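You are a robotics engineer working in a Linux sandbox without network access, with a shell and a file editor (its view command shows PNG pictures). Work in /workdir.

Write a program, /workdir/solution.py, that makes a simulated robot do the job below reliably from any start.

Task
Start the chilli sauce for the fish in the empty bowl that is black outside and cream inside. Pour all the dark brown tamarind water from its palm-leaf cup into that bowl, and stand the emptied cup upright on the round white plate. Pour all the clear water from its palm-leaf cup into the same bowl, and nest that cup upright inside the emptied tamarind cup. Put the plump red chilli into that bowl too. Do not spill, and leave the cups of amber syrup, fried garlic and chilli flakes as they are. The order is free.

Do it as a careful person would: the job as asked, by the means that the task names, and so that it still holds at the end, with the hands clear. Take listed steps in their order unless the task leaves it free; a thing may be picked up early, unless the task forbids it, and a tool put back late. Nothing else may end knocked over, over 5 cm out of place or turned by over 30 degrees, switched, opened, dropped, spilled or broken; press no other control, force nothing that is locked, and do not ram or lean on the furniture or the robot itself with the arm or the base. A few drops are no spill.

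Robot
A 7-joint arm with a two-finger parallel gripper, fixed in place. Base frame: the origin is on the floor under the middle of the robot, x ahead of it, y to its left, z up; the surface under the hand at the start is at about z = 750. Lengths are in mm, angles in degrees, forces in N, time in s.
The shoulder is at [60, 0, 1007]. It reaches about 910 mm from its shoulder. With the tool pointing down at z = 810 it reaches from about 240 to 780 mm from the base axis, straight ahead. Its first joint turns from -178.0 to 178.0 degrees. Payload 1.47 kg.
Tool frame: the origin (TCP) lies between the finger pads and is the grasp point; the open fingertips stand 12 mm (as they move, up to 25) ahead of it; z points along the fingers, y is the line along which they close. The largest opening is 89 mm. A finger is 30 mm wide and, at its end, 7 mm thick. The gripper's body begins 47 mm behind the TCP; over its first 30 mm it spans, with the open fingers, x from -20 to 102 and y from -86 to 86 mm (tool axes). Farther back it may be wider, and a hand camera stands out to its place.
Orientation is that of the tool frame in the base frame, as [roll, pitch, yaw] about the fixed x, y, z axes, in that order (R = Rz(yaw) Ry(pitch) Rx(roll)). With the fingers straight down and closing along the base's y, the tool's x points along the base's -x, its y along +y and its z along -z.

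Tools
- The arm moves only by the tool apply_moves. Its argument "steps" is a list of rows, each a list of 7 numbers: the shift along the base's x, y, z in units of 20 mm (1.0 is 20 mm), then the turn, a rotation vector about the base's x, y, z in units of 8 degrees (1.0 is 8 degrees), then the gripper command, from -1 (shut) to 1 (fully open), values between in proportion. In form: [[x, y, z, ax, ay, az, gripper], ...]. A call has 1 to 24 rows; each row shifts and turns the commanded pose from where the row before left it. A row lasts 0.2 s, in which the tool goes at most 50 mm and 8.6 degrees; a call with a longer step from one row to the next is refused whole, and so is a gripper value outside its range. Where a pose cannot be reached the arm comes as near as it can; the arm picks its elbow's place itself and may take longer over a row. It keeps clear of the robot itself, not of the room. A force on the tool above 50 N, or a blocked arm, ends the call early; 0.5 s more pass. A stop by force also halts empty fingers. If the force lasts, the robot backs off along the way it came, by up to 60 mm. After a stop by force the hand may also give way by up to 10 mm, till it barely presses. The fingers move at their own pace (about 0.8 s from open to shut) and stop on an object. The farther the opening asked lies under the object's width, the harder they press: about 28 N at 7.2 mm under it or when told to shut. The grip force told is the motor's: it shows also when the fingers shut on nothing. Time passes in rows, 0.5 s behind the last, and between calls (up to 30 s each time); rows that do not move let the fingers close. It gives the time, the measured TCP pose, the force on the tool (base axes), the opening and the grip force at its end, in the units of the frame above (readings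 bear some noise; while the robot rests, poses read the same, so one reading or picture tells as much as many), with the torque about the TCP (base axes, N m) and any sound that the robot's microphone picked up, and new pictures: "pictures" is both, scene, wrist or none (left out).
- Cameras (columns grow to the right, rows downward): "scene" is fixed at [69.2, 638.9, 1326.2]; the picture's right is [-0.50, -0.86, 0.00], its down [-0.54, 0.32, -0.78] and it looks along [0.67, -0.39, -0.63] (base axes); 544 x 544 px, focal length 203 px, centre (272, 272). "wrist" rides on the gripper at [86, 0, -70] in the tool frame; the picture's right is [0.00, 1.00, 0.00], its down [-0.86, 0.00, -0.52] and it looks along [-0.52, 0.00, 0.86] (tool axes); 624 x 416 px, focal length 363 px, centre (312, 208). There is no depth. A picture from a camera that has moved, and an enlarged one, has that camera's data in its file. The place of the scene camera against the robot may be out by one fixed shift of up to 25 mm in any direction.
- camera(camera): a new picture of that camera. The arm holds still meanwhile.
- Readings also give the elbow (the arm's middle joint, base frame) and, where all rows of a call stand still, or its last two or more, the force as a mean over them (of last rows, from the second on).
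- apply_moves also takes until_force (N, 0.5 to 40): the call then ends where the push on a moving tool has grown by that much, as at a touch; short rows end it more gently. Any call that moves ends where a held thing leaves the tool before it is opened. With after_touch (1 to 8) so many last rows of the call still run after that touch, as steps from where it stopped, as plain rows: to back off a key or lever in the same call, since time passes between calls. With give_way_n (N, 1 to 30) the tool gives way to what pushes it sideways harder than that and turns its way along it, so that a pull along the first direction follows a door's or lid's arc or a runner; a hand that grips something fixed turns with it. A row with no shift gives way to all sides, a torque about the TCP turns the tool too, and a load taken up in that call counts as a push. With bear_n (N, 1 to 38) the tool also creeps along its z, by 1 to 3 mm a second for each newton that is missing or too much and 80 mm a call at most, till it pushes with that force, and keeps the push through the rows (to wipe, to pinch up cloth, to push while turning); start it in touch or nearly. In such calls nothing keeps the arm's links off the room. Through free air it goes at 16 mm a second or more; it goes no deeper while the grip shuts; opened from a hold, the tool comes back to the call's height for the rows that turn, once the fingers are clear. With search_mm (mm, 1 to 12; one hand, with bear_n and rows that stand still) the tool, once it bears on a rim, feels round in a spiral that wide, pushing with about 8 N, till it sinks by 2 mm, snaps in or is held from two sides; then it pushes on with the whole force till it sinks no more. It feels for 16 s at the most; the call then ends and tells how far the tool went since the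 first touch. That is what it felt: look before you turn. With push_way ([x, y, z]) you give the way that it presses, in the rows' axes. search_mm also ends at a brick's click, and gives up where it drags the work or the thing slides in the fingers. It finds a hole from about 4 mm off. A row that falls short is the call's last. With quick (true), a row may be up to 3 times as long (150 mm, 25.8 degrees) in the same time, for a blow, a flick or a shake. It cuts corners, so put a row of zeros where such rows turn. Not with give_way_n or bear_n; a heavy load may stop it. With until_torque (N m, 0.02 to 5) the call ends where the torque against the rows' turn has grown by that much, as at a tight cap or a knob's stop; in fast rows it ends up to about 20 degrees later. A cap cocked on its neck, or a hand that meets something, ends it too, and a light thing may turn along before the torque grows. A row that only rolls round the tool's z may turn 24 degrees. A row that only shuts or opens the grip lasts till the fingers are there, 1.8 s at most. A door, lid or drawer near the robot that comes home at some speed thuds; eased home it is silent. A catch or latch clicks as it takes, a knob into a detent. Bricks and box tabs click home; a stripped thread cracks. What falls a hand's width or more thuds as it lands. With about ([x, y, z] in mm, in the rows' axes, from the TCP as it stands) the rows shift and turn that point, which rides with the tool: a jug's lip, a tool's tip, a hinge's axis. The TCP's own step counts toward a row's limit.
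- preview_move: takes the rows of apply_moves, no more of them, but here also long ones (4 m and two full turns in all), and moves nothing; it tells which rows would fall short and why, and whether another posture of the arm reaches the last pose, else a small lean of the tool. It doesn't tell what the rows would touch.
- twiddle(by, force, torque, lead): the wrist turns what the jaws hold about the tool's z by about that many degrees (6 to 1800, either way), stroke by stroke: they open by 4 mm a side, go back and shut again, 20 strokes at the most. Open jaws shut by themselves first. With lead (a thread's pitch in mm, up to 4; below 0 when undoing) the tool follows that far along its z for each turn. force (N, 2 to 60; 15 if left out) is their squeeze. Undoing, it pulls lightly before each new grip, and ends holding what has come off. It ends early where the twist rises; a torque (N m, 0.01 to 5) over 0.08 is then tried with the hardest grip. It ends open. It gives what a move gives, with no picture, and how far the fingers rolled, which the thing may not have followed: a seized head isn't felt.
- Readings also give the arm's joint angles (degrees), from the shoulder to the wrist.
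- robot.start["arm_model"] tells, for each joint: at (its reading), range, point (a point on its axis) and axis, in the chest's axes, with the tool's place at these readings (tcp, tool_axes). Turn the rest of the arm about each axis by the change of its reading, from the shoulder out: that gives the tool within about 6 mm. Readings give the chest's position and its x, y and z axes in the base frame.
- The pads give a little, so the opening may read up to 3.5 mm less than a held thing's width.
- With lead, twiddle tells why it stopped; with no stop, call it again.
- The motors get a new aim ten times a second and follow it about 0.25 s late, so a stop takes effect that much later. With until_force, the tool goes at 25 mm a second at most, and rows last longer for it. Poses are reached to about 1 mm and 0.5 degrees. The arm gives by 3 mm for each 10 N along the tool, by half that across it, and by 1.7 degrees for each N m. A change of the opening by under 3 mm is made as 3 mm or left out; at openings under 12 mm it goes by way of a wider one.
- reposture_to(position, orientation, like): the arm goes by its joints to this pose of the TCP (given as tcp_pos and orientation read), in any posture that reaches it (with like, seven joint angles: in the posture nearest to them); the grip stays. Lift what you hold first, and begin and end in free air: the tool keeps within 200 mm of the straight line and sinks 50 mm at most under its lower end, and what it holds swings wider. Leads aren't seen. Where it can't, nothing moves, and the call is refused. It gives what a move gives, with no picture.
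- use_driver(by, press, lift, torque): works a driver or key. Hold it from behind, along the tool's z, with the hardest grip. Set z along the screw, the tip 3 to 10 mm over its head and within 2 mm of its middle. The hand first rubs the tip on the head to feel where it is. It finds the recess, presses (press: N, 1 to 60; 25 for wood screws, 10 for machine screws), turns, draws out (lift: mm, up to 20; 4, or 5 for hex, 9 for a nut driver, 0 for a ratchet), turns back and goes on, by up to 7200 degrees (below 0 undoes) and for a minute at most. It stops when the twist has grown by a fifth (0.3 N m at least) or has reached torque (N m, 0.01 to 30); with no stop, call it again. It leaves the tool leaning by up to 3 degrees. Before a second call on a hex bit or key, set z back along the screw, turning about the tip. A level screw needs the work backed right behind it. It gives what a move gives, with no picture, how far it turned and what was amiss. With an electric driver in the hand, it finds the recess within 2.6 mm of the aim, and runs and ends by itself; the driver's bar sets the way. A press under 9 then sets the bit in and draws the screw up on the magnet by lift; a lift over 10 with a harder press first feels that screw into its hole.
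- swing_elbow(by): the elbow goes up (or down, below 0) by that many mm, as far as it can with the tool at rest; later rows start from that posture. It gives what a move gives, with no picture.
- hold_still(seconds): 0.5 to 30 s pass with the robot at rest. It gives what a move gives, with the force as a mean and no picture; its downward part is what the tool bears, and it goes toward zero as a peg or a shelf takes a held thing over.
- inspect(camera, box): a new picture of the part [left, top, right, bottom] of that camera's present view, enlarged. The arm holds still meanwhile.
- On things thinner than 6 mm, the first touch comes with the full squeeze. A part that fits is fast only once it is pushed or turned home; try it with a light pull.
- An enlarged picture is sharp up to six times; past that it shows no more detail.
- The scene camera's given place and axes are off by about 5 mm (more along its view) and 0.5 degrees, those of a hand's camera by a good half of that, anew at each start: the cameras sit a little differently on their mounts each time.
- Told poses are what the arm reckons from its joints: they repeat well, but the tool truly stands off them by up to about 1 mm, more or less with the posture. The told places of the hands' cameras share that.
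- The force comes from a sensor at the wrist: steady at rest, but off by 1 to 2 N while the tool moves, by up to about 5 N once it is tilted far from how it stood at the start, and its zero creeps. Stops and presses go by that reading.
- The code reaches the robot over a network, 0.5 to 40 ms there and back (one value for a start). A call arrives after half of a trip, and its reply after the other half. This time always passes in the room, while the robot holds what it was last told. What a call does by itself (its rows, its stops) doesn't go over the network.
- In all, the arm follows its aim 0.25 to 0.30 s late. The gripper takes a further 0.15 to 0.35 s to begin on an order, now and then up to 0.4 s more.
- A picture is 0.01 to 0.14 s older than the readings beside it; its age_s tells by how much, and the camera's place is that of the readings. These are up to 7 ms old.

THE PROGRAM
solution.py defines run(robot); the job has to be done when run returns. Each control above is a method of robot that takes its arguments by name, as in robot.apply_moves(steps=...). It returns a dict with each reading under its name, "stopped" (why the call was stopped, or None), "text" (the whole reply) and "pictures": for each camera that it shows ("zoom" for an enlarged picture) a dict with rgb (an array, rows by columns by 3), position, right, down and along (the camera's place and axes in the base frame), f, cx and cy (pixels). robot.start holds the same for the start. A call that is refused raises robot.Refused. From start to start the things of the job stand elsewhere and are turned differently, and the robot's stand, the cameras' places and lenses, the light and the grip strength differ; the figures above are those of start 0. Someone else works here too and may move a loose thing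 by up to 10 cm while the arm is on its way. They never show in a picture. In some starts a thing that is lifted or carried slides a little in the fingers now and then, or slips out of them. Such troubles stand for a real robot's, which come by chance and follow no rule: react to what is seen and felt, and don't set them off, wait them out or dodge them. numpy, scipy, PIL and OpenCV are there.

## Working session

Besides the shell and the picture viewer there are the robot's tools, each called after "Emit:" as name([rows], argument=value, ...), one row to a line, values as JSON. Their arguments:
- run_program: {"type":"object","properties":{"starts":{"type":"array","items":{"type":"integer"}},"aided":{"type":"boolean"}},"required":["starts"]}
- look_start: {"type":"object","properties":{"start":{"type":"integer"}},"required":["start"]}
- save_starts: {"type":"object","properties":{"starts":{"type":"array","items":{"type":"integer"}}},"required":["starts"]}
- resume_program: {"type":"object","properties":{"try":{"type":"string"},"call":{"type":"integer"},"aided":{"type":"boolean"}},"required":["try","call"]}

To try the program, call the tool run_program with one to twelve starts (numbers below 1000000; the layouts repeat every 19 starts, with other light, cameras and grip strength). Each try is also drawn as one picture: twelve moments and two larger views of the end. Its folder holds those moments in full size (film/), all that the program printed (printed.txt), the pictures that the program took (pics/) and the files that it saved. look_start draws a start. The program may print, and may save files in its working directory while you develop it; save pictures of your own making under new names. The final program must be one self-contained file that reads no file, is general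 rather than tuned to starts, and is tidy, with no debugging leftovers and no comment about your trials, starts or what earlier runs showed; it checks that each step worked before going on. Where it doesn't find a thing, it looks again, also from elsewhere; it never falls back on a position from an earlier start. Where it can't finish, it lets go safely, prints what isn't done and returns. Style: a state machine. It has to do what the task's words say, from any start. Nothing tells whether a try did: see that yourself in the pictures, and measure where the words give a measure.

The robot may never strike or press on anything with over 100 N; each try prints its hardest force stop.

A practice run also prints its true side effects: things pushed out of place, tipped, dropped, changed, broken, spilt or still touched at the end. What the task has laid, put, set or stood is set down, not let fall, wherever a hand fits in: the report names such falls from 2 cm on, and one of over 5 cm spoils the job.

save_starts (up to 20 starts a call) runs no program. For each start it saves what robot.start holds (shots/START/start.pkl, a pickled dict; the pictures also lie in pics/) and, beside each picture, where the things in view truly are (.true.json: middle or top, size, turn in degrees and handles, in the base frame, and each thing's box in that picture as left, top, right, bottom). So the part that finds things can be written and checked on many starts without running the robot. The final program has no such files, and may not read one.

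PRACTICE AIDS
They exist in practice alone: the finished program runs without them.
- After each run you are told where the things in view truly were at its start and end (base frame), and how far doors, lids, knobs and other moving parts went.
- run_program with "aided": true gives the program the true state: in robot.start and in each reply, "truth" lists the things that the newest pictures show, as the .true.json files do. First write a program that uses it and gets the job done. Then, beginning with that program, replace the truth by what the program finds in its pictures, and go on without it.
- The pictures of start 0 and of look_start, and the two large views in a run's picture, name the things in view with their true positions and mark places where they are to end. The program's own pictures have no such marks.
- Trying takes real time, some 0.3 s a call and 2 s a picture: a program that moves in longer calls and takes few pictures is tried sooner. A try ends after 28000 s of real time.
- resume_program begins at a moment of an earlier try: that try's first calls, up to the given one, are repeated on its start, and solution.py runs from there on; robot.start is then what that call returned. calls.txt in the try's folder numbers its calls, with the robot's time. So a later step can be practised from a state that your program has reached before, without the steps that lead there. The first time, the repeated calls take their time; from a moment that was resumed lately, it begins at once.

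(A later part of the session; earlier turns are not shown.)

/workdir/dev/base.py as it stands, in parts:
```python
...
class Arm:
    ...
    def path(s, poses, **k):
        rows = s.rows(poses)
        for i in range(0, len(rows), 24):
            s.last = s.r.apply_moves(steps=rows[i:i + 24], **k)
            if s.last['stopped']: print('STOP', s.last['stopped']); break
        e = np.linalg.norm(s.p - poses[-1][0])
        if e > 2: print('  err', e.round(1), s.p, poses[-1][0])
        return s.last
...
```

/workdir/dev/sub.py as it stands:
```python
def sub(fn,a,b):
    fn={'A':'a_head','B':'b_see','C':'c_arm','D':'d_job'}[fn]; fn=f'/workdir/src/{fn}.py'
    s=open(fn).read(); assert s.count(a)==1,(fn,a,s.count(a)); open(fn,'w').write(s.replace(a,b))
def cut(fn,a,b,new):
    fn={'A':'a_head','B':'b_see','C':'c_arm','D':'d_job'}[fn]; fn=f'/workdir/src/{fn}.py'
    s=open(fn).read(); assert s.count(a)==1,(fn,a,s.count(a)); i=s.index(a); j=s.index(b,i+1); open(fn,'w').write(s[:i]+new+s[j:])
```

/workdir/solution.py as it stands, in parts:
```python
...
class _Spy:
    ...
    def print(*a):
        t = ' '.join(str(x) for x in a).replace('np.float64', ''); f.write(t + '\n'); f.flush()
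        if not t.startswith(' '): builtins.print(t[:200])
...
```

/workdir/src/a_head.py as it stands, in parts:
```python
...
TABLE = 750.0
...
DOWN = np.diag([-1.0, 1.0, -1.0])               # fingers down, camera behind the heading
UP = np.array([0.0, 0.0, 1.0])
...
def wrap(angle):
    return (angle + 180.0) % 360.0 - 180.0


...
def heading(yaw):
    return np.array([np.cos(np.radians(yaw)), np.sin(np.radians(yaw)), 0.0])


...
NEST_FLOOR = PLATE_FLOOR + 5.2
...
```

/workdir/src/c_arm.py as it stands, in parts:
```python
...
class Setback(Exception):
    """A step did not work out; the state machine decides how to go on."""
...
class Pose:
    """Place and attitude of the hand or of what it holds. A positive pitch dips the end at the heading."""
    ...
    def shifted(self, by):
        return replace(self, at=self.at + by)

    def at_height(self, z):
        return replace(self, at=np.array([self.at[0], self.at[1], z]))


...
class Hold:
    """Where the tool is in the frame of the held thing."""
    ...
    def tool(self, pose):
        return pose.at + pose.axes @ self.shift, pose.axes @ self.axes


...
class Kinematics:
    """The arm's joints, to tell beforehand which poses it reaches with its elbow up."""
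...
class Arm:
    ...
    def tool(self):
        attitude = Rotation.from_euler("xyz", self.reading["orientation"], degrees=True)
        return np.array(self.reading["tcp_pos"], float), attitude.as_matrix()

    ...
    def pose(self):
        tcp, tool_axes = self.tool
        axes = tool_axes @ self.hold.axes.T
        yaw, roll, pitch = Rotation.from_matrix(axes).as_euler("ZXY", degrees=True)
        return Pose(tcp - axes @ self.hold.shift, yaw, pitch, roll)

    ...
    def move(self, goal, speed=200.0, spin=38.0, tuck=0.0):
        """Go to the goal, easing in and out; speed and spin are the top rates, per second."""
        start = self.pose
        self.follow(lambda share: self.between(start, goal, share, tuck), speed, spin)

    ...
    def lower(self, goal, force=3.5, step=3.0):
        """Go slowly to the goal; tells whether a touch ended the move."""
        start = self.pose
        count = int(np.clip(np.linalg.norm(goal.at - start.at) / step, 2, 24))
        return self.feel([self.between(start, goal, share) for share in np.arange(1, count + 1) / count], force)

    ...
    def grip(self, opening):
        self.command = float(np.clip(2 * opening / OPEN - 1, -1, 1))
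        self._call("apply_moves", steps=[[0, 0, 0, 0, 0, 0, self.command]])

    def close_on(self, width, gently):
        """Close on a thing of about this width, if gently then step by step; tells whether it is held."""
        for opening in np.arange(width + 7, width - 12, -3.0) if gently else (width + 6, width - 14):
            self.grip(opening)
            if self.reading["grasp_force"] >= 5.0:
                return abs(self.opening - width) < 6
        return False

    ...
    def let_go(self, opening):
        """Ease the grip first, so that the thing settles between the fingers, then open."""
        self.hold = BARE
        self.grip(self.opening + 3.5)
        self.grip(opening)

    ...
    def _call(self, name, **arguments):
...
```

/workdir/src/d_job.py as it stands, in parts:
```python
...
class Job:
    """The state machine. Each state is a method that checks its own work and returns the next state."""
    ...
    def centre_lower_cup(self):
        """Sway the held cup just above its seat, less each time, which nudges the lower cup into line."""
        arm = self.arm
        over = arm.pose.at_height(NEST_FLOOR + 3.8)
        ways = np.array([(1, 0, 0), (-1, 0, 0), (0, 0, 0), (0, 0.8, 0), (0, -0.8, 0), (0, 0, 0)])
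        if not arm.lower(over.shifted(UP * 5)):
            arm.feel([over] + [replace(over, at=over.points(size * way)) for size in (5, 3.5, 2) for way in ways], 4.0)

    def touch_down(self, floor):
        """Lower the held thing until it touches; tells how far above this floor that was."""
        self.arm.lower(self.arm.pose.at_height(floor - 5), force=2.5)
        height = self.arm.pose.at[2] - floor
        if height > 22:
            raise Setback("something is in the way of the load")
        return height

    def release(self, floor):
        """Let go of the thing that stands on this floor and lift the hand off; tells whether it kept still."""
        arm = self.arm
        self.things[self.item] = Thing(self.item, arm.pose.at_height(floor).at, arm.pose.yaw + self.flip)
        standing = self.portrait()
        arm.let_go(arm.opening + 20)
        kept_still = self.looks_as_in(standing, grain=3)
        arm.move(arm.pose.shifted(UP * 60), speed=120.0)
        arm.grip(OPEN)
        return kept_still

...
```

```bash
cd /workdir && cat dev/nest3.py; echo ------; cat dev/cyc3.py; echo -----; cat dev/expbase.py; ls runs | sed 's/_start.*//' | uniq -c | awk '{printf "%s:%s ",$2,$1}'
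```

```text
def run(robot):
    arm,truth=setup(robot); rng=np.random.default_rng(SEED)
    f=open('trials.txt','w'); res={}
    T,W=truth()
    foot=np.array([*W['centre'][:2],TABLE]); yaw=near(W['yaw'],arm.pose.yaw); flip=yaw-W['yaw']
    arm.move(Pose(foot+UP*46,yaw),speed=50); arm.grip(65); arm.grip(45)
    arm.take_up(Pose(arm.pose.at_height(TABLE).at,yaw)); hold=arm.hold
    arm.move(Pose(foot+UP*60,yaw),speed=80)
    y=T['yaw']+flip
    if abs(arm.twist(Pose(np.array(T['centre']),y)))>155: y+=180; print('other way')
    arm.move(Pose(np.array([*T['centre'][:2],NEST_FLOOR+50]),y),speed=150,spin=40)
    for k in range(N):
        name,fn=MODES[k%len(MODES)]
        if k%len(MODES)==0: dx,dy,dyaw=rng.normal(0,SIG,3)
        T,W=truth()
        y=arm.pose.yaw+wrap(near(T['yaw'],W['yaw'])-W['yaw'])+dyaw
        off=(np.array(T['centre'])-W['centre'])*(1,1,0)
        seat=Pose(arm.pose.at_height(NEST_FLOOR).at+off+heading(y)*dx+heading(y+90)*dy,y)
        arm.move(seat.shifted(UP*22),speed=80)
        arm.lower(seat.shifted(UP*8),force=2.5)
        fn(arm,seat)
        z=arm.pose.at[2]-NEST_FLOOR; T1,W1=truth(); d=np.array(W1['centre'])-T1['centre']
        print(k,name,'%.1f %.1f %.1f'%(dx,dy,dyaw),'z %.1f'%z,'off',round(d@heading(y)),round(d@heading(y+90)),wrap(W1['yaw']-T1['yaw']),W1['centre'][2],W1['tilt'],T1['tilt'],file=f,flush=True)
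        res.setdefault(name,[]).append('%.1f(%d)'%(z,wrap(W1['yaw']-T1['yaw']))+('/%d,%d'%(W1['tilt'],T1['tilt']) if T1['tilt'] or W1['tilt']>1 else ''))
        arm.move(arm.pose.shifted(UP*30),speed=80)
        T,W=truth()
        if W['tilt']>1:
            home=Pose(foot,yaw); arm.move(arm.pose.shifted(UP*25)); back=arm.pose
            arm.move(home.shifted(UP*60)); arm.move(home.shifted(UP*10)); arm.lower(home.shifted(UP*-4),force=2.5); arm.let_go(80)
            T,W=truth(); arm.move(Pose(np.array([*W['centre'][:2],796.]),near(W['yaw'],yaw)),speed=50); arm.grip(65); arm.grip(45)
            arm.take_up(Pose(arm.pose.at_height(TABLE).at,arm.pose.yaw)); arm.move(arm.pose.shifted(UP*60)); arm.move(back)
    for n,v in res.items(): print(n,*v)
def plain(arm,seat): arm.lower(seat.shifted(UP*-4),force=2.5)
def spiral(h0,h1,r0,turns,yaw0=0,per=8):
    def fn(arm,seat):
        n=int(turns*per); poses=[]
        for i in range(n):
            s=1-(i+1)/n; r=r0*s*min(1,(i+1)/2)
            poses.append(replace(seat.shifted(UP*(h1+(h0-h1)*s)+heading(360*i/per)*r),yaw=seat.yaw+yaw0*s*np.sin(2*np.pi*i/5)))
        arm._run(poses,until_force=4.0)
        plain(arm,seat)
    return fn
def pattern(h,pts):
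    def fn(arm,seat):
        arm._run([replace(seat,at=seat.points(np.array([x,y,h]))) for x,y in pts],until_force=4.0)
        plain(arm,seat)
    return fn
def eight(r0,turns,per=8): 
    n=turns*per; return [(r0*(1-(i+1)/n)*np.sin(2*np.pi*(i+1)/per),0.8*r0*(1-(i+1)/n)*np.sin(4*np.pi*(i+1)/per)) for i in range(n)]
def cross(amps): return [(0,0)]+[p for a in amps for p in ((a,0),(-a,0),(0,0),(0,.8*a),(0,-.8*a),(0,0))]
def cross2(ax,ay): return [(0,0)]+[(s*a,0) for a in ax for s in (1,-1)]+[(0,0)]+[(0,s*a) for a in ay for s in (1,-1)]+[(0,0)]
------

def run(robot):
    np.set_printoptions(suppress=True, precision=1)
    job=Job(robot); arm=job.arm; rng=np.random.default_rng(1)
    def tr():
        arm.look(); return [t for t in arm.reading['truth'] if t['name']==NAME+' cup'][0]
    arm.grip(OPEN)
    arm.reposture(job.viewpoint(np.array([520.,250,TABLE]),520.0,180.0,CAMERA_LEAN,CAMERA_LEAN))
    GRIP_HEIGHT[NAME]=HEIGHT; W=GRIP_WIDTH[NAME]; out=[]
    for k in range(CYCLES):
        if k==0 or out[-1]!='.' or k%5==0: T=tr()
        else: T['centre'][2]=z0
        if T['tilt']>10: break
        thing=Thing(NAME,np.array([*T['centre'][:2],TABLE])+np.r_[rng.normal(0,1,2),0],T['yaw']+rng.normal(0,1.5))
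        grasp=job.plan_grasp(thing,OPEN); (k==0 or out[-1][0]=='L') and job.travel(grasp.shifted(UP*36))
        arm.move(grasp,speed=100)
        arm.grip(W+6); arm.grip(W-UNDER); w=arm.opening; z=arm.tool[0][2]; z0=T['centre'][2]
        try:
            arm.move(arm.pose.shifted(UP*45),speed=70); arm.wait(0.8); T=tr()
            slid=round(arm.tool[0][2]-z-T['centre'][2]+z0)
            out.append('.' if abs(slid)<2 and T['tilt']<3 else '%.1f/%d/%d'%(arm.opening,slid,T['tilt']))
            arm.move(arm.pose.at_height(z+slid+0.5),speed=70); arm.grip(OPEN)
        except Setback as s:
            out.append('LOST@%.0f'%(arm.tool[0][2]-z)); arm.move(arm.pose.at_height(880)); arm.grip(OPEN)
        arm.move(arm.pose.at_height(z+30))
    print(' '.join(out))
    arm.move(arm.pose.at_height(900)); arm.move(Pose(np.array([300.,-250,900]),arm.outward([300,-250]))); arm.look()
-----
def setup(robot):
    class R2:
        Refused=robot.Refused; start=robot.start
        def __getattr__(s,n): return getattr(robot,n)
    Kinematics.__init__=lambda s,st: setattr(s,'shoulder',np.array([60.,0,1007]))
    r0=robot.hold_still(seconds=0.5); R2.start=r0
    arm=Arm(R2())
    def truth():
        arm._call('camera',camera='wrist')
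        d={t['name']:t for t in arm.reading['truth']}
        return d.get('tamarind cup'),d.get('water cup')
    return arm,truth
def near(y,ref): return y+(0 if abs(wrap(y-ref))<90 else 180)
002:1 003:1 004:1 005:10 006:2 007:1 008:1 009:1 010:4 011:10 012:10 013:1 014:1 015:1 016:1 017:1 018:1 019:1 020:1 021:1 022:1 023:4 024:3 025:12 026:1 027:1 028:1 029:1 030:1 031:1 032:1 033:1 034:1 035:1 036:12 037:1 038:12 039:1 040:1 041:1 042:1 043:5 044:3 045:1 046:1 047:1 048:1 049:1 050:1 051:1 052:6 053:5 054:4 055:4 056:4 057:12 058:12 059:2 060:1 061:1 062:8 
```

```bash
cd /workdir && python3 - <<'E'
import pickle,numpy as np,glob,re
for f in sorted(glob.glob('runs/*/log.pkl')):
    if not re.match(r'runs/0(3[6-9]|[4-9])',f): continue
    L=pickle.load(open(f,'rb'))
    if not L or 'state' not in L[0]: continue
    prev=None
    for l in L:
        r=l['reply']
        if l['name']=='apply_moves':
            if l['state']=='nest' and r.get('stopped') and l['held']:
                print(f.split('/')[1],l['n'],'h %.1f'%(r['tcp_pos'][2]-l['hold'][0][2]-761.7),np.subtract(r['contact_force'],prev['contact_force']).round(1),r['stopped'][:120])
            prev=r
E
cat > dev/x1.py <<'E'
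def run(robot):
    def show(tag,r):
        robot.camera(camera='wrist')
        t=robot.camera(camera='wrist')['truth']
        print(tag,r['tcp_pos'],r['contact_force'],r['width'],(r.get('stopped') or '')[:20],[(x['name'][:3],x['centre'],x['yaw'],x['tilt'],x['foot_top_z']) for x in t if x['name'] in('tamarind cup','water cup')])
    show('start',robot.hold_still(seconds=0.5))
    g=2*45/89-1
    for i in range(2):
        show('touch',robot.apply_moves(steps=[[0,0,-0.15,0,0,0,g]]*2,until_force=2.5))
    show('ease',robot.apply_moves(steps=[[0,0,0,0,0,0,2*62.7/89-1]]))
    show('open',robot.apply_moves(steps=[[0,0,0,0,0,0,2*79/89-1]]))
E
cp dev/x1.py solution.py
```

```text
036_start200 155 h 0.0 [-0.2 -0.3  0.4] stopped in row 2: the force on the tool changed by as much as was asked; the commanded pose now lies on the row's line, 
036_start212 124 h -0.1 [ 0.  -0.1  0.6] stopped in row 3: the force on the tool changed by as much as was asked; the commanded pose now lies on the row's line, 
036_start213 216 h 0.0 [-0.5 -0.1  0.9] stopped in row 2: the force on the tool changed by as much as was asked; the commanded pose now lies on the row's line, 
036_start214 132 h 0.1 [-0.1  0.   0.8] stopped in row 3: the force on the tool changed by as much as was asked; the commanded pose now lies on the row's line, 
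036_start215 137 h -0.3 [ 0.2 -0.3  1.1] stopped in row 2: the force on the tool changed by as much as was asked; the commanded pose now lies on the row's line, 
036_start216 123 h 0.0 [0.5 0.4 0.4] stopped in row 3: the force on the tool changed by as much as was asked; the commanded pose now lies on the row's line, 
036_start217 164 h 0.0 [-0.4  0.1  1. ] stopped in row 2: the force on the tool changed by as much as was asked; the commanded pose now lies on the row's line, 
036_start218 154 h -0.1 [ 0.4 -0.4  1.1] stopped in row 2: the force on the tool changed by as much as was asked; the commanded pose now lies on the row's line, 
036_start219 123 h 0.3 [-0.1  0.2  1. ] stopped in row 2: the force on the tool changed by as much as was asked; the commanded pose now lies on the row's line, 
036_start220 123 h -0.1 [ 0.3 -0.3  0.7] stopped in row 3: the force on the tool changed by as much as was asked; the commanded pose now lies on the row's line, 
036_start221 123 h 0.3 [ 0.1 -0.3  0.6] stopped in row 2: the force on the tool changed by as much as was asked; the commanded pose now lies on the row's line, 
037_start222 125 h 0.4 [-0.4  0.   0.9] stopped in row 3: the force on the tool changed by as much as was asked; the commanded pose now lies on the row's line, 
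059_start48211 127 h 0.1 [0.1 0.1 1.1] stopped in row 3: the force on the tool changed by as much as was asked; the commanded pose now lies on the row's line, 
059_start811957 124 h 0.1 [ 0.6 -0.3  0.5] stopped in row 2: the force on the tool changed by as much as was asked; the commanded pose now lies on the row's line, 
062_start1 123 h 1.3 [-0.4 -0.2 -0.3] stopped in row 2: the force on the tool changed by as much as was asked; the commanded pose now lies on the row's line, 
062_start11 137 h 0.1 [ 0.1 -0.7  0.7] stopped in row 3: the force on the tool changed by as much as was asked; the commanded pose now lies on the row's line, 
062_start16 125 h 0.2 [ 0.  -0.1  0.5] stopped in row 2: the force on the tool changed by as much as was asked; the commanded pose now lies on the row's line, 
062_start26 133 h 0.3 [ 0.1 -0.1  0.5] stopped in row 3: the force on the tool changed by as much as was asked; the commanded pose now lies on the row's line, 
062_start27 175 h 0.4 [0.2 0.5 1.4] stopped in row 3: the force on the tool changed by as much as was asked; the commanded pose now lies on the row's line, 
062_start46 129 h -0.0 [-0.2 -0.2  1. ] stopped in row 2: the force on the tool changed by as much as was asked; the commanded pose now lies on the row's line, 
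062_start7 124 h 0.0 [ 0.2 -0.1  0.3] stopped in row 2: the force on the tool changed by as much as was asked; the commanded pose now lies on the row's line, 
062_start8 128 h 0.6 [0.  0.3 0. ] stopped in row 2: the force on the tool changed by as much as was asked; the commanded pose now lies on the row's line, 
```

Emit:
resume_program(try="062_start1", call=123, aided=true)

```text
start 1: the program ran to its end; ended at 202 s after 15 calls; force stops 0; side effects: none; picture: runs/063_start1/film.png
truly, at the start (base frame, mm): tamarind cup middle [620.0, 214.0, 772.0], turned 5.0 degrees; cereal bowl middle [321.0, -62.0, 784.0], turned -139.0 degrees; side plate middle [405.0, 219.0, 760.0], turned 116.0 degrees; water cup middle [542.0, 16.0, 774.0], turned 175.0 degrees; plump red chilli middle [592.0, -196.0, 759.0], turned -3.0 degrees; cap middle [637.0, 521.0, 1034.0], turned -90.0 degrees; fish sauce bottle middle [637.0, 521.0, 895.0], turned -90.0 degrees; garlic cup middle [625.0, 370.0, 770.0], turned 28.0 degrees
truly, at the end (base frame, mm): tamarind cup middle [406.0, 223.0, 778.0], turned 126.0 degrees; cereal bowl middle [321.0, -62.0, 784.0], turned -139.0 degrees; side plate middle [405.0, 219.0, 760.0], turned 116.0 degrees; water cup middle [406.0, 222.0, 786.0], turned 123.0 degrees; plump red chilli middle [323.0, -63.0, 772.0], turned -6.0 degrees; garlic cup middle [625.0, 370.0, 770.0], turned 28.0 degrees; small banana leaf middle [772.0, 255.0, 771.0], its own corners [[714.0, 347.0, 775.0], [714.0, 170.0, 774.0], [828.0, 165.0, 770.0], [838.0, 341.0, 770.0]], 100% lying open; palm syrup cup middle [662.0, -46.0, 770.0], turned -110.0 degrees; fish sauce bottle middle [637.0, 521.0, 895.0], turned -90.0 degrees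; chopping board middle [790.0, 256.0, 760.0], turned -91.0 degrees; crispy fried fish middle [813.0, 250.0, 788.0], turned -95.0 degrees; kitchen paper middle [812.0, 245.0, 773.0], its own corners [[750.0, 380.0, 781.0], [727.0, 123.0, 785.0], [875.0, 109.0, 774.0], [897.0, 366.0, 789.0]], 100% lying open; cap middle [637.0, 521.0, 1034.0], turned -90.0 degrees
start [406.4, 221.9, 809.3] [-0.4, -0.7, -0.2] 59.2  [('tam', [407.0, 222.0, 778.0], 126.0, 0, [756.0, 800.0]), ('wat', [406.0, 222.0, 788.0], 122.0, 5, [759.0, 816.0])]
touch [406.4, 221.9, 808.0] [-0.5, -1.2, 0.6] 59.2 stopped in row 2: th [('tam', [407.0, 223.0, 778.0], 126.0, 0, [756.0, 800.0]), ('wat', [407.0, 222.0, 786.0], 122.0, 5, [758.0, 815.0])]
touch [406.1, 221.9, 808.0] [-0.6, -0.6, 1.4] 59.2 stopped in row 2: th [('tam', [406.0, 223.0, 778.0], 126.0, 0, [756.0, 800.0]), ('wat', [406.0, 222.0, 786.0], 122.0, 5, [758.0, 814.0])]
ease [406.1, 221.9, 808.0] [-0.3, -0.5, 0.1] 62.9  [('tam', [406.0, 223.0, 778.0], 126.0, 0, [756.0, 800.0]), ('wat', [406.0, 222.0, 786.0], 123.0, 4, [758.0, 814.0])]
open [406.1, 221.9, 808.0] [-0.5, -0.6, 0.5] 78.8  [('tam', [406.0, 223.0, 778.0], 126.0, 0, [756.0, 800.0]), ('wat', [406.0, 222.0, 786.0], 123.0, 4, [758.0, 814.0])]
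```

```bash
cd /workdir && python3 - <<'E'
import sys; sys.path.insert(0,'dev')
from sub import *
cut('D','''    def touch_down(self, floor):''','''    def release(self, floor):''','''    def touch_down(self, floor):
        """Lower the held thing until it sinks no farther; tells how far above this floor that is."""
        arm = self.arm
        for _ in range(4):
            before = arm.pose
            arm.lower(before.at_height(floor - 5), force=2.5)
            height = arm.pose.at[2] - floor
            if height > 22:
                raise Setback("something is in the way of the load")
            if before.at[2] - arm.pose.at[2] < 0.5:
                break
        return height

''')
E
cat > dev/nest4.py <<'E'
def run(robot):
    Kinematics.__init__=lambda s,st: setattr(s,'shoulder',np.array([60.,0,1007]))
    class R2:
        Refused=robot.Refused
        def __getattr__(s,n): return getattr(robot,n)
    R2.start=robot.hold_still(seconds=0.5)
    job=Job(R2()); arm=job.arm; job.item='water'; rng=np.random.default_rng(SEED)
    def truth():
        arm._call('camera',camera='wrist'); d={t['name']:t for t in arm.reading['truth']}
        return d.get('tamarind cup'),d.get('water cup')
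    def near(y,ref): return y+(0 if abs(wrap(y-ref))<90 else 180)
    out=[]; T,W=truth(); z0=W['centre'][2]
    for k in range(N):
        yaw=near(W['yaw'],arm.pose.yaw); pitch,roll=rng.normal(0,(PIT,0.7))
        tcp=np.array([*W['centre'][:2],NEST_FLOOR+46])
        arm.move(Pose(tcp,yaw,pitch,roll),speed=60); arm.grip(65); arm.grip(45)
        arm.hold=Hold(np.array([0,0,46.]),DOWN)
        try:
            arm.move(arm.pose.shifted(UP*40),speed=70)
            dx,dy,dyaw=rng.normal(0,(1,1,2))
            y=near(T['yaw'],yaw)+dyaw
            home=np.array([*T['centre'][:2],NEST_FLOOR+40]); home[:2]+=np.clip(HOME-home[:2],-1,1) if k else 0
            if k==0: HOME=home[:2].copy()
            arm.move(Pose(home+(dx,dy,0),y),speed=70)
            job.centre_lower_cup(); hs=[]
            for i in range(4):
                b=arm.pose.at[2]; arm.lower(arm.pose.at_height(NEST_FLOOR-5),force=2.5); hs.append(arm.pose.at[2]-NEST_FLOOR)
                if not CONFIRM or b-arm.pose.at[2]<0.5: break
            arm.let_go(arm.opening+20)
        except Setback as s:
            out.append('LOST'); break
        T,W=truth()
        out.append('p%.0f:%s'%(pitch,'>'.join('%.1f'%h for h in hs))+('' if W['tilt']<5 and W['centre'][2]<788 else '!!t%d,z%d'%(W['tilt'],W['centre'][2])))
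        if W['tilt']>15: break
    print(' '.join(out))
E
mkx(){ cat src/a_head.py src/b_see.py src/c_arm.py src/d_job.py > solution.py; echo "$1" >> solution.py; cat dev/nest4.py >> solution.py; }
mkx "SEED=1;N=40;PIT=3;CONFIRM=True"; grep -n "likeness.* 3:" runs/062_start*/log.txt | grep -v "likeness [0-9][0-9] " 
```

```text
runs/062_start1/log.txt:39:  likeness 100 3:0.89
runs/062_start1/log.txt:51:  likeness 127 3:0.12
runs/062_start11/log.txt:45:  likeness 113 3:0.84
runs/062_start11/log.txt:57:  likeness 141 3:0.96
runs/062_start16/log.txt:39:  likeness 101 3:0.69
runs/062_start16/log.txt:51:  likeness 129 3:0.94
runs/062_start26/log.txt:45:  likeness 109 3:0.20
runs/062_start26/log.txt:57:  likeness 137 3:0.92
runs/062_start27/log.txt:71:  likeness 151 3:0.92
runs/062_start27/log.txt:83:  likeness 179 3:0.97
runs/062_start46/log.txt:40:  likeness 106 3:0.90
runs/062_start46/log.txt:52:  likeness 133 3:0.96
runs/062_start7/log.txt:39:  likeness 100 3:0.64
runs/062_start7/log.txt:51:  likeness 128 3:0.91
runs/062_start8/log.txt:41:  likeness 105 3:0.78
runs/062_start8/log.txt:53:  likeness 132 3:0.92
```

Emit:
resume_program(try="062_start7", call=128, aided=true)

```text
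start 7: the program ran to its end; ended at 227 s after 15 calls; force stops 0; side effects: water cup tipped; picture: runs/064_start7/film.png
truly, at the start (base frame, mm): tamarind cup middle [466.0, 355.0, 772.0], turned -86.0 degrees; cereal bowl middle [457.0, 150.0, 784.0], turned -71.0 degrees; side plate middle [408.0, 607.0, 760.0], turned -106.0 degrees; water cup middle [618.0, 197.0, 774.0], turned -122.0 degrees; plump red chilli middle [561.0, -148.0, 759.0], turned -118.0 degrees; palm syrup cup middle [662.0, 54.0, 770.0], turned -110.0 degrees
truly, at the end (base frame, mm): tamarind cup middle [397.0, 581.0, 778.0], turned -37.0 degrees; cereal bowl middle [456.0, 150.0, 784.0], turned -70.0 degrees; side plate middle [408.0, 607.0, 760.0], turned -106.0 degrees; water cup middle [406.0, 582.0, 806.0], turned -12.0 degrees; plump red chilli middle [454.0, 147.0, 771.0], turned -161.0 degrees; fish sauce bottle middle [637.0, 621.0, 895.0], turned -90.0 degrees; garlic cup middle [626.0, 470.0, 770.0], turned 28.0 degrees; cap middle [637.0, 621.0, 1034.0], turned -90.0 degrees; spring onion piece middle [759.0, 709.0, 759.0], turned -71.0 degrees; spring onion piece middle [770.0, 706.0, 759.0], turned -78.0 degrees; spring onion piece middle [769.0, 713.0, 764.0], turned 68.0 degrees; spring onion piece middle [766.0, 749.0, 759.0], turned -95.0 degrees; spring onion piece middle [794.0, 697.0, 759.0], turned -82.0 degrees; platter's banana leaf middle [796.0, 698.0, 760.0], its own corners [[759.0, 775.0, 756.0], [746.0, 625.0, 758.0], [828.0, 630.0, 790.0], [847.0, 771.0, 756.0]], 100% lying open; oval platter middle [795.0, 705.0, 764.0], turned -94.0 degrees; spring onion piece middle [785.0, 754.0, 759.0], turned -82.0 degrees
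p1:1.7>0.9>0.8!!t81,z806
```

```bash
cd /workdir && tail -17 runs/064_start7/calls.txt; cat > dev/x2.py <<'E'
def run(robot):
    def show(tag,r):
        t=robot.camera(camera='wrist')['truth']
        print(tag,r['tcp_pos'],r['orientation'],r['contact_force'],r['ft_torque'],r['width'],(r.get('stopped') or '')[:20],[(x['name'][:3],x['centre'],x['yaw'],x['tilt'],x['foot_top_z']) for x in t if x['name'] in('tamarind cup','water cup')])
    show('start',robot.hold_still(seconds=0.5))
    show('ease',robot.apply_moves(steps=[[0,0,0,0,0,0,2*62.7/89-1]]))
    show('open',robot.apply_moves(steps=[[0,0,0,0,0,0,2*79/89-1]]))
E
cp dev/x2.py solution.py
```

```text
127 205.6 s apply_moves
128 205.6 s camera
129 206.6 s hold_still
130 206.6 s camera
131 208.0 s apply_moves
132 209.4 s apply_moves
133 210.8 s apply_moves
134 212.6 s apply_moves
135 213.9 s apply_moves
136 216.5 s apply_moves
137 221.3 s apply_moves
138 222.4 s apply_moves
139 223.5 s apply_moves
140 224.5 s apply_moves
141 226.1 s apply_moves
142 227.2 s apply_moves
143 227.3 s camera
```

Emit:
resume_program(try="064_start7", call=140, aided=true)

```text
start 7: the program ran to its end; ended at 228 s after 6 calls; force stops 0; side effects: none; picture: runs/065_start7/film.png
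truly, at the start (base frame, mm): tamarind cup middle [466.0, 355.0, 772.0], turned -86.0 degrees; cereal bowl middle [457.0, 150.0, 784.0], turned -71.0 degrees; side plate middle [408.0, 607.0, 760.0], turned -106.0 degrees; water cup middle [618.0, 197.0, 774.0], turned -122.0 degrees; plump red chilli middle [561.0, -148.0, 759.0], turned -118.0 degrees; palm syrup cup middle [662.0, 54.0, 770.0], turned -110.0 degrees
truly, at the end (base frame, mm): tamarind cup middle [398.0, 583.0, 778.0], turned -31.0 degrees; cereal bowl middle [456.0, 150.0, 784.0], turned -70.0 degrees; side plate middle [408.0, 607.0, 760.0], turned -106.0 degrees; water cup middle [398.0, 584.0, 786.0], turned -31.0 degrees; plump red chilli middle [454.0, 147.0, 771.0], turned -161.0 degrees; fish sauce bottle middle [637.0, 621.0, 895.0], turned -90.0 degrees; garlic cup middle [626.0, 470.0, 770.0], turned 28.0 degrees; cap middle [637.0, 621.0, 1034.0], turned -90.0 degrees; spring onion piece middle [759.0, 709.0, 759.0], turned -71.0 degrees; spring onion piece middle [770.0, 706.0, 759.0], turned -78.0 degrees; spring onion piece middle [769.0, 713.0, 764.0], turned 68.0 degrees; spring onion piece middle [766.0, 749.0, 759.0], turned -95.0 degrees; spring onion piece middle [794.0, 697.0, 759.0], turned -82.0 degrees; platter's banana leaf middle [796.0, 698.0, 760.0], its own corners [[759.0, 775.0, 756.0], [746.0, 625.0, 758.0], [828.0, 630.0, 790.0], [847.0, 771.0, 756.0]], 100% lying open; oval platter middle [795.0, 705.0, 764.0], turned -94.0 degrees; spring onion piece middle [785.0, 754.0, 759.0], turned -82.0 degrees
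start [396.3, 584.2, 808.7] [179.8, -0.2, 153.4] [-0.1, 0.0, 0.2] [0.01, 0.03, -0.01] 59.2  [('tam', [397.0, 584.0, 778.0], -32.0, 0, [756.0, 800.0]), ('wat', [396.0, 584.0, 786.0], -27.0, 4, [758.0, 814.0])]
ease [396.3, 584.2, 808.7] [179.8, -0.2, 153.4] [0.1, 0.0, -0.1] [0.0, 0.01, 0.0] 62.9  [('tam', [398.0, 583.0, 778.0], -31.0, 0, [756.0, 800.0]), ('wat', [398.0, 584.0, 786.0], -31.0, 2, [760.0, 812.0])]
open [396.3, 584.2, 808.7] [179.8, -0.2, 153.4] [0.1, -0.1, 0.0] [0.01, 0.02, 0.0] 78.9  [('tam', [398.0, 583.0, 778.0], -31.0, 0, [756.0, 800.0]), ('wat', [398.0, 584.0, 786.0], -31.0, 2, [760.0, 812.0])]
```

```bash
cd /workdir && cat > dev/nest4.py <<'E'
def run(robot):
    Kinematics.__init__=lambda s,st: setattr(s,'shoulder',np.array([60.,0,1007]))
    class R2:
        Refused=robot.Refused
        def __getattr__(s,n): return getattr(robot,n)
    R2.start=robot.hold_still(seconds=0.5)
    job=Job(R2()); arm=job.arm; job.item='water'; rng=np.random.default_rng(SEED)
    arm._call('camera',camera='wrist')
    def truth():
        d={t['name']:t for t in arm.reading['truth']}
        return d.get('tamarind cup'),d.get('water cup')
    def near(y,ref): return y+(0 if abs(wrap(y-ref))<90 else 180)
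    def rel(T,W):
        d=np.subtract(W['centre'],T['centre']); y=T['yaw']
        return '(%d,%d,%d y%d t%d/%d)'%(round(d@heading(y)),round(d@heading(y+90)),d[2],wrap(W['yaw']-y),W['tilt'],T['tilt'])
    T,W=truth(); HOME=np.array(T['centre'][:2]); Y0=near(T['yaw'],arm.pose.yaw)
    for k in range(N):
        yaw=near(W['yaw'],arm.pose.yaw); pitch,roll=rng.normal(0,(PIT,0.5))
        tcp=np.array([*W['centre'][:2],NEST_FLOOR+46])
        arm.move(Pose(tcp,yaw,pitch,roll),speed=60); arm.grip(65); arm.grip(45)
        arm.hold=Hold(np.array([0,0,46.]),DOWN)
        try:
            arm.move(arm.pose.shifted(UP*40),speed=70)
            dx,dy,dyaw=rng.normal(0,(1,1,1.5))
            T,W=truth()
            arm.move(Pose(np.array([*T['centre'][:2],NEST_FLOOR+40])+(dx,dy,0),near(T['yaw'],yaw)+dyaw),speed=70)
            a=rel(*truth())
            job.centre_lower_cup(); b=rel(*truth()); hs=[]
            for i in range(4):
                z=arm.pose.at[2]; arm.lower(arm.pose.at_height(NEST_FLOOR-5),force=2.5); hs.append(arm.pose.at[2]-NEST_FLOOR)
                if not CONFIRM or z-arm.pose.at[2]<0.5: break
            c=rel(*truth()); F=arm.reading['contact_force']
            arm.let_go(arm.opening+20)
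        except Setback as s:
            print('LOST',s); break
        T,W=truth()
        print(k,'p%.0f'%pitch,a,b,c,'>'.join('%.1f'%h for h in hs),rel(T,W),'' if W['tilt']<5 and W['centre'][2]<788 else '!!')
        if W['tilt']>15: break
E
cat > mkx.sh <<'E'
cd /workdir; cat src/a_head.py src/b_see.py src/c_arm.py src/d_job.py > solution.py; echo "$2" >> solution.py; cat dev/$1.py >> solution.py
E
sh mkx.sh nest4 "SEED=2;N=25;PIT=1;CONFIRM=True"
```

```text
(no output)
```

Emit:
resume_program(try="062_start7", call=128, aided=true)

```text
start 7: the program ran to its end; ended at 439 s after 134 calls; force stops 0; side effects: none; picture: runs/066_start7/film.png
truly, at the start (base frame, mm): tamarind cup middle [466.0, 355.0, 772.0], turned -86.0 degrees; cereal bowl middle [457.0, 150.0, 784.0], turned -71.0 degrees; side plate middle [408.0, 607.0, 760.0], turned -106.0 degrees; water cup middle [618.0, 197.0, 774.0], turned -122.0 degrees; plump red chilli middle [561.0, -148.0, 759.0], turned -118.0 degrees; palm syrup cup middle [662.0, 54.0, 770.0], turned -110.0 degrees
truly, at the end (base frame, mm): tamarind cup middle [415.0, 563.0, 778.0], turned -38.0 degrees; cereal bowl middle [456.0, 150.0, 784.0], turned -70.0 degrees; side plate middle [408.0, 607.0, 760.0], turned -106.0 degrees; water cup middle [415.0, 563.0, 793.0], turned -38.0 degrees; plump red chilli middle [454.0, 147.0, 771.0], turned -161.0 degrees; garlic cup middle [626.0, 470.0, 770.0], turned 28.0 degrees; fish sauce bottle middle [637.0, 621.0, 895.0], turned -90.0 degrees; cap middle [637.0, 621.0, 1034.0], turned -90.0 degrees; spring onion piece middle [759.0, 709.0, 759.0], turned -71.0 degrees; spring onion piece middle [770.0, 706.0, 759.0], turned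 -78.0 degrees; spring onion piece middle [769.0, 713.0, 764.0], turned 68.0 degrees; spring onion piece middle [766.0, 749.0, 759.0], turned -95.0 degrees; spring onion piece middle [794.0, 697.0, 759.0], turned -82.0 degrees; platter's banana leaf middle [796.0, 698.0, 760.0], its own corners [[759.0, 775.0, 756.0], [746.0, 625.0, 758.0], [828.0, 630.0, 790.0], [847.0, 771.0, 756.0]], 100% lying open; oval platter middle [795.0, 705.0, 764.0], turned -94.0 degrees; spring onion piece middle [808.0, 694.0, 759.0], turned -99.0 degrees
0 p0 (0,-2,46 y3 t5/0) (0,0,11 y5 t5/0) (-1,-1,8 y4 t4/0) 1.1>1.1 (-1,1,8 y1 t4/0) 
1 p1 (0,1,48 y-1 t5/0) (-1,0,11 y-2 t5/0) (-1,1,8 y-2 t4/0) 0.7>0.5 (-1,0,8 y-2 t4/0) 
2 p1 (1,-1,48 y0 t5/0) (0,0,12 y1 t5/0) (-1,1,8 y0 t5/0) 0.3>0.0 (-1,0,8 y0 t3/0) 
3 p-0 (1,-1,47 y-2 t4/0) (-1,0,11 y-3 t3/0) (-1,0,8 y-2 t4/0) 0.1>0.1 (-1,-1,8 y-1 t3/0) 
4 p1 (-1,1,47 y-1 t4/0) (0,-1,12 y0 t4/0) (-1,-1,8 y0 t4/0) 0.4>0.4 (-1,-1,8 y0 t3/0) 
5 p1 (0,-1,47 y-2 t3/0) (0,0,11 y-2 t3/0) (-1,-1,8 y-2 t4/0) 0.6>0.6 (-1,-1,8 y-2 t4/0) 
6 p1 (1,2,48 y0 t4/0) (0,0,12 y-1 t4/0) (-1,-1,8 y-1 t4/0) 0.1>0.0 (-1,0,8 y1 t4/0) 
7 p0 (3,-1,48 y-1 t4/0) (0,0,11 y0 t4/0) (0,0,8 y0 t4/0) 0.5>0.5 (0,0,8 y0 t4/0) 
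8 p0 (0,-1,48 y0 t5/0) (-1,0,11 y-1 t5/0) (-1,1,8 y-1 t5/0) 0.5>0.4 (-1,0,8 y-1 t5/0) !!
9 p1 (4,-1,48 y2 t5/0) (-1,1,12 y1 t5/0) (-1,1,8 y1 t5/0) 0.4>0.3 (-1,1,8 y1 t5/0) !!
10 p1 (0,1,48 y0 t5/0) (0,0,12 y-1 t5/0) (-1,0,8 y0 t5/0) -0.1>-0.1 (-1,1,8 y0 t5/0) !!
11 p1 (0,0,47 y0 t6/0) (-1,2,12 y-1 t6/0) (-1,1,8 y-1 t5/0) 0.6>0.5 (0,0,15 y0 t28/0) !!
```

```bash
cd /workdir && cat dev/inhand.py; echo ----; cat dev/gripexp.py; echo ----; cat dev/rel2.py; echo ----; for r in 013 014 015 016 017 018 019 020 021 022 026 027 028 029 030 031 032 033 034 035; do d=$(ls -d runs/${r}_*); echo "== $d"; head -c 700 $d/printed.txt; done
```

```text
exec(open('/workdir/dev/lib.py').read())
N={'tamarind':'tamarind cup','water':'water cup','chilli':'plump red chilli'}
for run in sys.argv[1:]:
    print(run)
    for e,l,mk in runviews(run):
        if e['held'] and tru(e,N[e['item']]):
            t=tru(e,N[e['item']]); R=Rotation.from_euler('xyz',l['orientation'],degrees=True).as_matrix()
            d=R.T@(np.array(t['centre'])-l['tcp_pos'])
            print('  ',e['n'],e['state'],e['item'],d.round(0),'tilt',t['tilt'],'handtilt',round(np.degrees(np.arccos(-R[2,2]))),l['width'],l['grasp_force'])
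----

def run(robot):
    np.set_printoptions(suppress=True, precision=1)
    job=Job(robot); arm=job.arm
    def tr():
        arm.look(); return [t for t in arm.reading['truth'] if t['name']==NAME+' cup'][0]
    arm.grip(OPEN)
    arm.reposture(job.viewpoint(np.array([520.,250,TABLE]),520.0,180.0,CAMERA_LEAN,CAMERA_LEAN))
    for k in range(3):
        T=tr(); thing=Thing(NAME,np.array([*T['centre'][:2],TABLE]),T['yaw'])
        GRIP_HEIGHT[NAME]=HEIGHT
        grasp=job.plan_grasp(thing,OPEN); grasp=replace(grasp,pitch=grasp.pitch+PITCH); job.travel(grasp.shifted(UP*(55,40,36)[k]))
    arm.lower(grasp,step=4.0)
    W=GRIP_WIDTH[NAME]
    arm.grip(W+6); arm.grip(W-UNDER); w=arm.opening; T0=tr(); z=arm.tool[0][2]
    out='grip %.1f %.0fN tilt %s |'%(w,arm.reading['grasp_force'],T0['tilt'])
    try:
        arm.move(arm.pose.shifted(UP*92),speed=70); T=tr()
        out+=' HELD %.1f %.0fN slid %.0f tilt %s'%(arm.opening,arm.reading['grasp_force'],arm.tool[0][2]-z-T['centre'][2]+T0['centre'][2],T['tilt'])
        arm.move(arm.pose.shifted(np.array([-120.,0,0])),speed=110); arm.wait(3.0); arm.move(arm.pose.shifted(np.array([120.,0,0])),speed=110); T=tr()
        out+=' | carried %.1f %.0fN slid %.0f tilt %s'%(arm.opening,arm.reading['grasp_force'],arm.tool[0][2]-z-T['centre'][2]+T0['centre'][2],T['tilt'])
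        arm.lower(arm.pose.at_height(z-2),force=2.5); arm.grip(OPEN)
    except Setback as s:
        arm.wait(1.0); T=tr(); out+=' LOST at %.0f w %.1f moved %s tilt %s'%(arm.tool[0][2]-z,arm.opening,np.subtract(T['centre'],T0['centre']),T['tilt'])
    print(out)
    arm.move(arm.pose.at_height(900)); arm.move(Pose(np.array([300.,-250,900]),arm.outward([300,-250]))); arm.look()
----
exec(open('/workdir/dev/lib.py').read())
def pose_of(e,l):
    tcp=np.array(l['tcp_pos']); R=Rotation.from_euler('xyz',l['orientation'],degrees=True).as_matrix()
    ax=R@e['hold'][1].T; return tcp-ax@e['hold'][0],ax
def lk(before, after, points, play,s1,s2,er):
    inner = np.s_[play:len(before.hidden) - play, play:before.hidden.shape[1] - play]
    mask = cv2.erode(before.silhouette(points) & (1 - before.hidden), disc(er)).astype(np.float32)
    shades = [np.log(view.rgb[..., 1] + 10) for view in (before, after)]
    then, now = (cv2.GaussianBlur(shade, (0, 0), s1) - cv2.GaussianBlur(shade, (0, 0), s2) for shade in shades)
    return float(cv2.matchTemplate(now, then[inner], cv2.TM_CCORR_NORMED, mask=mask[inner]).max())
R=[]
for run in sys.argv[1:]:
    V=runviews(run)
    for (e,l,mk),(e1,l1,mk1) in zip(V,V[1:]):
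        if e['held'] and not e1['held'] and e['state']=='nest':
            at,ax=pose_of(e,l); pts=(SHAPES['water'].rim*(0.95,0.9,1)@turn(e['flip']).T)@ax.T+at
            a,b=mk(),mk1()
            R.append([tru(e1,'water cup')['tilt']]+[lk(a,b,pts,12,*p) for p in ((1,3,25),(2,6,9),(2,6,25),(3,9,35),(4,12,45))])
R=np.array(R); print(R[R[:,0]>10]); print(np.sort(R[R[:,0]<10],0)[:4])
----
== runs/013_start9
 806.7 62.4 0.0 [-0.2, 0.1, -0.4] [('tam', [384.0, 294.0, 778.0], 133.0, 0), ('wat', [384.0, 292.0, 795.0], 141.0, 43)]
 806.7 65.6 0.1 [-0.3, 0.2, -0.2] [('tam', [384.0, 294.0, 778.0], 133.0, 0), ('wat', [384.0, 292.0, 795.0], 141.0, 43)]
 806.7 68.4 0.2 [-0.2, 0.1, -0.1] [('tam', [384.0, 294.0, 778.0], 133.0, 0), ('wat', [384.0, 292.0, 795.0], 141.0, 43)]
 806.7 71.6 0.1 [-0.4, 0.2, -0.1] [('tam', [384.0, 294.0, 778.0], 133.0, 0), ('wat', [384.0, 292.0, 795.0], 141.0, 43)]
 806.7 78.4 0.0 [-0.4, 0.1, -0.1] [('tam', [384.0, 294.0, 778.0], 133.0, 0), ('wat', [384.0, 292.0, 795.0], 141.0, 43)]
== runs/014_start9
 806.7 58.9 28.0 [-0.4, 0.3, 0.5] [('tam', [383.0, 294.0, 778.0], 132.0, 0), ('wat', [384.0, 294.0, 787.0], 132.0, 4)]
 806.7 58.9 17.1 [-0.2, 0.1, -0.1] [('tam', [383.0, 294.0, 778.0], 132.0, 0), ('wat', [384.0, 294.0, 787.0], 132.0, 4)]
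 806.7 58.0 1.1 [-0.1, 0.0, -0.1] [('tam', [379.0, 296.0, 778.0], 135.0, 0), ('wat', [380.0, 297.0, 788.0], 133.0, 11)]
 806.7 61.2 0.1 [-0.3, 0.5, -0.1] [('tam', [379.0, 297.0, 778.0], 134.0, 1), ('wat', [373.0, 297.0, 806.0], 135.0, 87)]
 806.7 64.0 0.0 [-0.3, 0.1, -0.1] [('tam', [379.0, 296.0, 778.0], 134.0, 0), ('wat', [373.0, 297.0, 806.0], 135.0, 86)]
== runs/015_start9
 807.7 58.9 28.0 [-0.3, 0.5, 0.0] [('tam', [382.0, 294.0, 778.0], 128.0, 0), ('wat', [384.0, 294.0, 787.0], 132.0, 4)]
 808.5 62.4 0.1 [0.1, 0.3, 0.0] [('tam', [382.0, 295.0, 778.0], 129.0, 0), ('wat', [382.0, 294.0, 786.0], 128.0, 5)]
 808.5 77.5 0.0 [-0.1, 0.2, 0.1] [('tam', [382.0, 295.0, 778.0], 129.0, 0), ('wat', [382.0, 294.0, 786.0], 128.0, 5)]
== runs/016_start15
1 m
== runs/017_start15
 809.7 64.8 0.1 [0.1, 0.1, 0.5] [('tam', [315.0, 399.0, 778.0], -31.0, 0), ('wat', [315.0, 399.0, 786.0], -31.0, 3)]
 809.7 61.6 0.1 [0.2, 0.1, 0.5] [('tam', [315.0, 399.0, 778.0], -31.0, 0), ('wat', [315.0, 399.0, 786.0], -31.0, 3)]
 810.8 52.6 0.3 [0.3, -0.2, 2.8] [('tam', [315.0, 399.0, 779.0], -30.0, 3), ('wat', [314.0, 398.0, 787.0], -31.0, 10)]
 811.1 55.1 0.0 [0.2, 0.3, 0.3] [('tam', [316.0, 398.0, 778.0], -29.0, 0), ('wat', [316.0, 398.0, 793.0], -30.0, 29)]
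 811.0 45.4 0.1 [0.2, 0.2, 0.2] [('tam', [314.0, 397.0, 778.0], -30.0, 0), ('wat', [315.0, 396.0, 793.0], -31.0, 27)]
 820.2 45.4 0.1 [0.0, 0.1, 0.2] [('tam', [314.0, 397.0, 778.0], -30.0, 0), ('wat', [315.0, 396.0, 793.0], -31.0== runs/018_start15
 795.5 59.0 16.2 [0.4, 0.1, 0.2] [('tam', [313.0, 399.0, 778.0], -32.0, 0), ('wat', [380.0, 226.0, 774.0], -143.0, 0)]
 797.7 59.0 15.7 [0.2, 0.4, 0.3] [('tam', [313.0, 399.0, 778.0], -32.0, 0), ('wat', [380.0, 226.0, 774.0], -143.0, 0)]
 801.6 54.7 0.7 [-0.1, 0.5, 3.5] [('tam', [313.0, 399.0, 778.0], -32.0, 0), ('wat', [381.0, 226.0, 774.0], -143.0, 0)]
 802.0 53.6 0.7 [0.1, 0.4, 1.1] [('tam', [313.0, 399.0, 778.0], -32.0, 0), ('wat', [381.0, 226.0, 774.0], -143.0, 0)]
 798.3 59.0 1.1 [0.3, 0.4, 0.9] [('tam', [313.0, 399.0, 778.0], -32.0, 0), ('wat', [381.0, 226.0, 774.0], -143.0, 1)]
 801.7 54.7 0.8 [0.2, 0.2, 0.8] [('tam', [313.0, 399.0, 778.0], -32.0, 0), ('wat', [381.0, 226.0, 774.0], -== runs/019_start15
2 A0 M
== runs/020_start15
46/2:1,0,0 46/6:1,0,0 38/6:1,0,0 46/2:1,0,0 46/6:1,0,0 38/6:1,-1,0 46/2:1,0,0 46/6:2,-1,0 38/6:1,0,0 46/2:1,0,0 46/6:2,-1,0 38/6:2,0,0 46/2:1,0,0 46/6:3,-1,0 38/6:1,0,0 46/2:1,0,0 46/6:2,0,0 38/6:2,-1,0 46/2:1,1,0 46/6:1,-1,0 38/6:1,1,0 46/2:1,0,0 46/6:1,0,0 38/6:2,-1,0 46/2:1,0,0 46/6:2,0,0 38/6:1,0,0 46/2:1,0,0 46/6:1,0,0 38/6:1,0,0
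== runs/021_start15
31 0 0 1 2 2 3 3 3 2 2 4 2 2 1 2 2 2 2 1 2 2 2 2 2 2 2 2 3 4 4 M
== runs/022_start9
[384.0, 294.0, 778.0] 133.0 [384.0, 292.0, 795.0] 43
36 830 True 842.9 0 ([384.0, 293.0, 794.0], 38) | up 0 ([384.0, 293.0, 794.0], 38)
48 830 False 829.9 0 ([384.0, 293.0, 794.0], 38) | 48 824 False 824.5 0 ([384.0, 293.0, 794.0], 38) | 48 820 False 820.3 0 ([385.0, 295.0, 794.0], 37) | 48 817 False 816.9 0 ([385.0, 295.0, 794.0], 36) | up 0 ([385.0, 295.0, 794.0], 36)
== runs/026_start200
826 True 834.7 0 39 | up 0 ([384.0, 466.0, 794.0], 40)
818 True 834.5 0 40 | up 0 ([384.0, 466.0, 794.0], 40)
== runs/027_start9
826 True 836.1 0 42 | up 0 ([384.0, 292.0, 795.0], 42)
818 True 835.0 0 40 | up 0 ([384.0, 293.0, 794.0], 40)
== runs/028_start200
838 22 False 837.3 0 41 | 830 30 True 835.5 4 36 | 822 36 True 834.2 7 33 | 814 42 True 833.2 10 30 | 812 48 True 832.4 12 27 | 5 35 | up 0 ([385.0, 466.0, 794.0], 40)
== runs/029_start9
838 22 False 838.1 0 39 | 830 30 True 834.6 4 32 | 822 36 True 834.0 7 29 | 814 42 True 833.1 10 27 | 812 48 True 831.8 13 23 | 4 32 | up 0 ([384.0, 292.0, 795.0], 35)
== runs/030_start15
plain -0.7 -0.6 -0.8 0.0 -0.6 0.9/3,0 -0.8 -0.9 5.9/1,12 -0.5 1.1/2,0 1.1 -0.9 -0.7 0.2
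s3 -0.1 -0.3 -0.3 -0.3 -0.3 -0.1 0.0 -0.3 -0.2 0.1 -0.1 -0.2 -0.3 -0.3 -0.4
s5-1 -0.3 -0.2 0.0 -0.1 -0.2 0.0 0.0 -0.2 -0.6/2,0 0.0 -0.5 -0.4/3,0 -0.3 -0.2 0.1
== runs/031_start15
Traceback (most recent call last):
  File "solution.py", line 788, in run
    arm.move(arm.pose.shifted(UP*30),speed=80)
    ~~~~~~~~^^^^^^^^^^^^^^^^^^^^^^^^^^^^^^^^^^
  File "solution.py", line 651, in move
    self.follow(lambda share: self.between(start, goal, share, tuck), speed, spin)
    ~~~~~~~~~~~^^^^^^^^^^^^^^^^^^^^^^^^^^^^^^^^^^^^^^^^^^^^^^^^^^^^^^^^^^^^^^^^^^^
  File "solution.py", line 663, in follow
    self._run([path((part + share) / parts) for share in np.cumsum(== runs/032_start15
9 1 1 1 2 2 3 3 5 M
== runs/033_start204
4 63.5 [354.0, 776.0] 5 | 9 63.5 [354.0, 781.0] 5 | 14 63.5 [353.0, 786.0] 5 | 20 63.5 [353.0, 792.0] 5 | 25 63.5 [351.0, 776.0] 15 | 25 50.2 [359.0, 775.0] 12 | == runs/034_start204
63.8 17.2
855.3 60.8
[596.0, 343.0, 772.0] 0 60.8
== runs/035_start210
64.0 17.9
830.0 60.0
[617.0, 220.0, 772.0] 0 60.0
```

```bash
cd /workdir && cat > dev/tilt1.py <<'E'
def run(robot):
    Kinematics.__init__=lambda s,st: setattr(s,'shoulder',np.array([60.,0,1007]))
    class R2:
        Refused=robot.Refused
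        def __getattr__(s,n): return getattr(robot,n)
    R2.start=robot.hold_still(seconds=0.5)
    job=Job(R2()); arm=job.arm; job.item='water'; rng=np.random.default_rng(1)
    arm._call('camera',camera='wrist')
    def W_(): return [t for t in arm.reading['truth'] if t['name']=='water cup'][0]
    def near(y,ref): return y+(0 if abs(wrap(y-ref))<90 else 180)
    def rel():
        W=W_(); d=np.subtract(W['centre'],arm.tool[0]); y=W['yaw']
        return '(%.1f,%.1f,%.1f y%d t%d)'%(d@heading(y),d@heading(y+90),d[2],wrap(near(y,arm.pose.yaw)-arm.pose.yaw),W['tilt'])
    for k,(dx,dy,dyaw,h,mode) in enumerate(CASES):
        W=W_()
        if k: arm.move(Pose(np.array([*W['centre'][:2],TABLE+h])+heading(W['yaw'])*dx+heading(W['yaw']+90)*dy,near(W['yaw'],arm.pose.yaw)+dyaw),speed=60)
        a=rel(); z=arm.pose.at[2]
        arm.close_on(59.0,gently=mode); b=rel()
        arm.move(arm.pose.shifted(UP*15),speed=70); c=rel(); w=arm.opening
        arm.move(arm.pose.at_height(z),speed=70); arm.grip(75)
        print((dx,dy,dyaw,h,mode),a,b,c,w,flush=True)
E
sh mkx.sh tilt1 "CASES=[(0,0,0,46,0)]+[(dx,0,0,46,0) for dx in (-9,-6,-3,0,3,6,9)]+[(0,dy,0,46,0) for dy in (-3,-1.5,1.5,3)]+[(0,0,y,46,0) for y in (-5,5)]+[(0,0,0,h,0) for h in (44,42,40,36)]+[(0,0,0,46,1),(0,2,0,46,1)]"
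```

```text
(no output)
```

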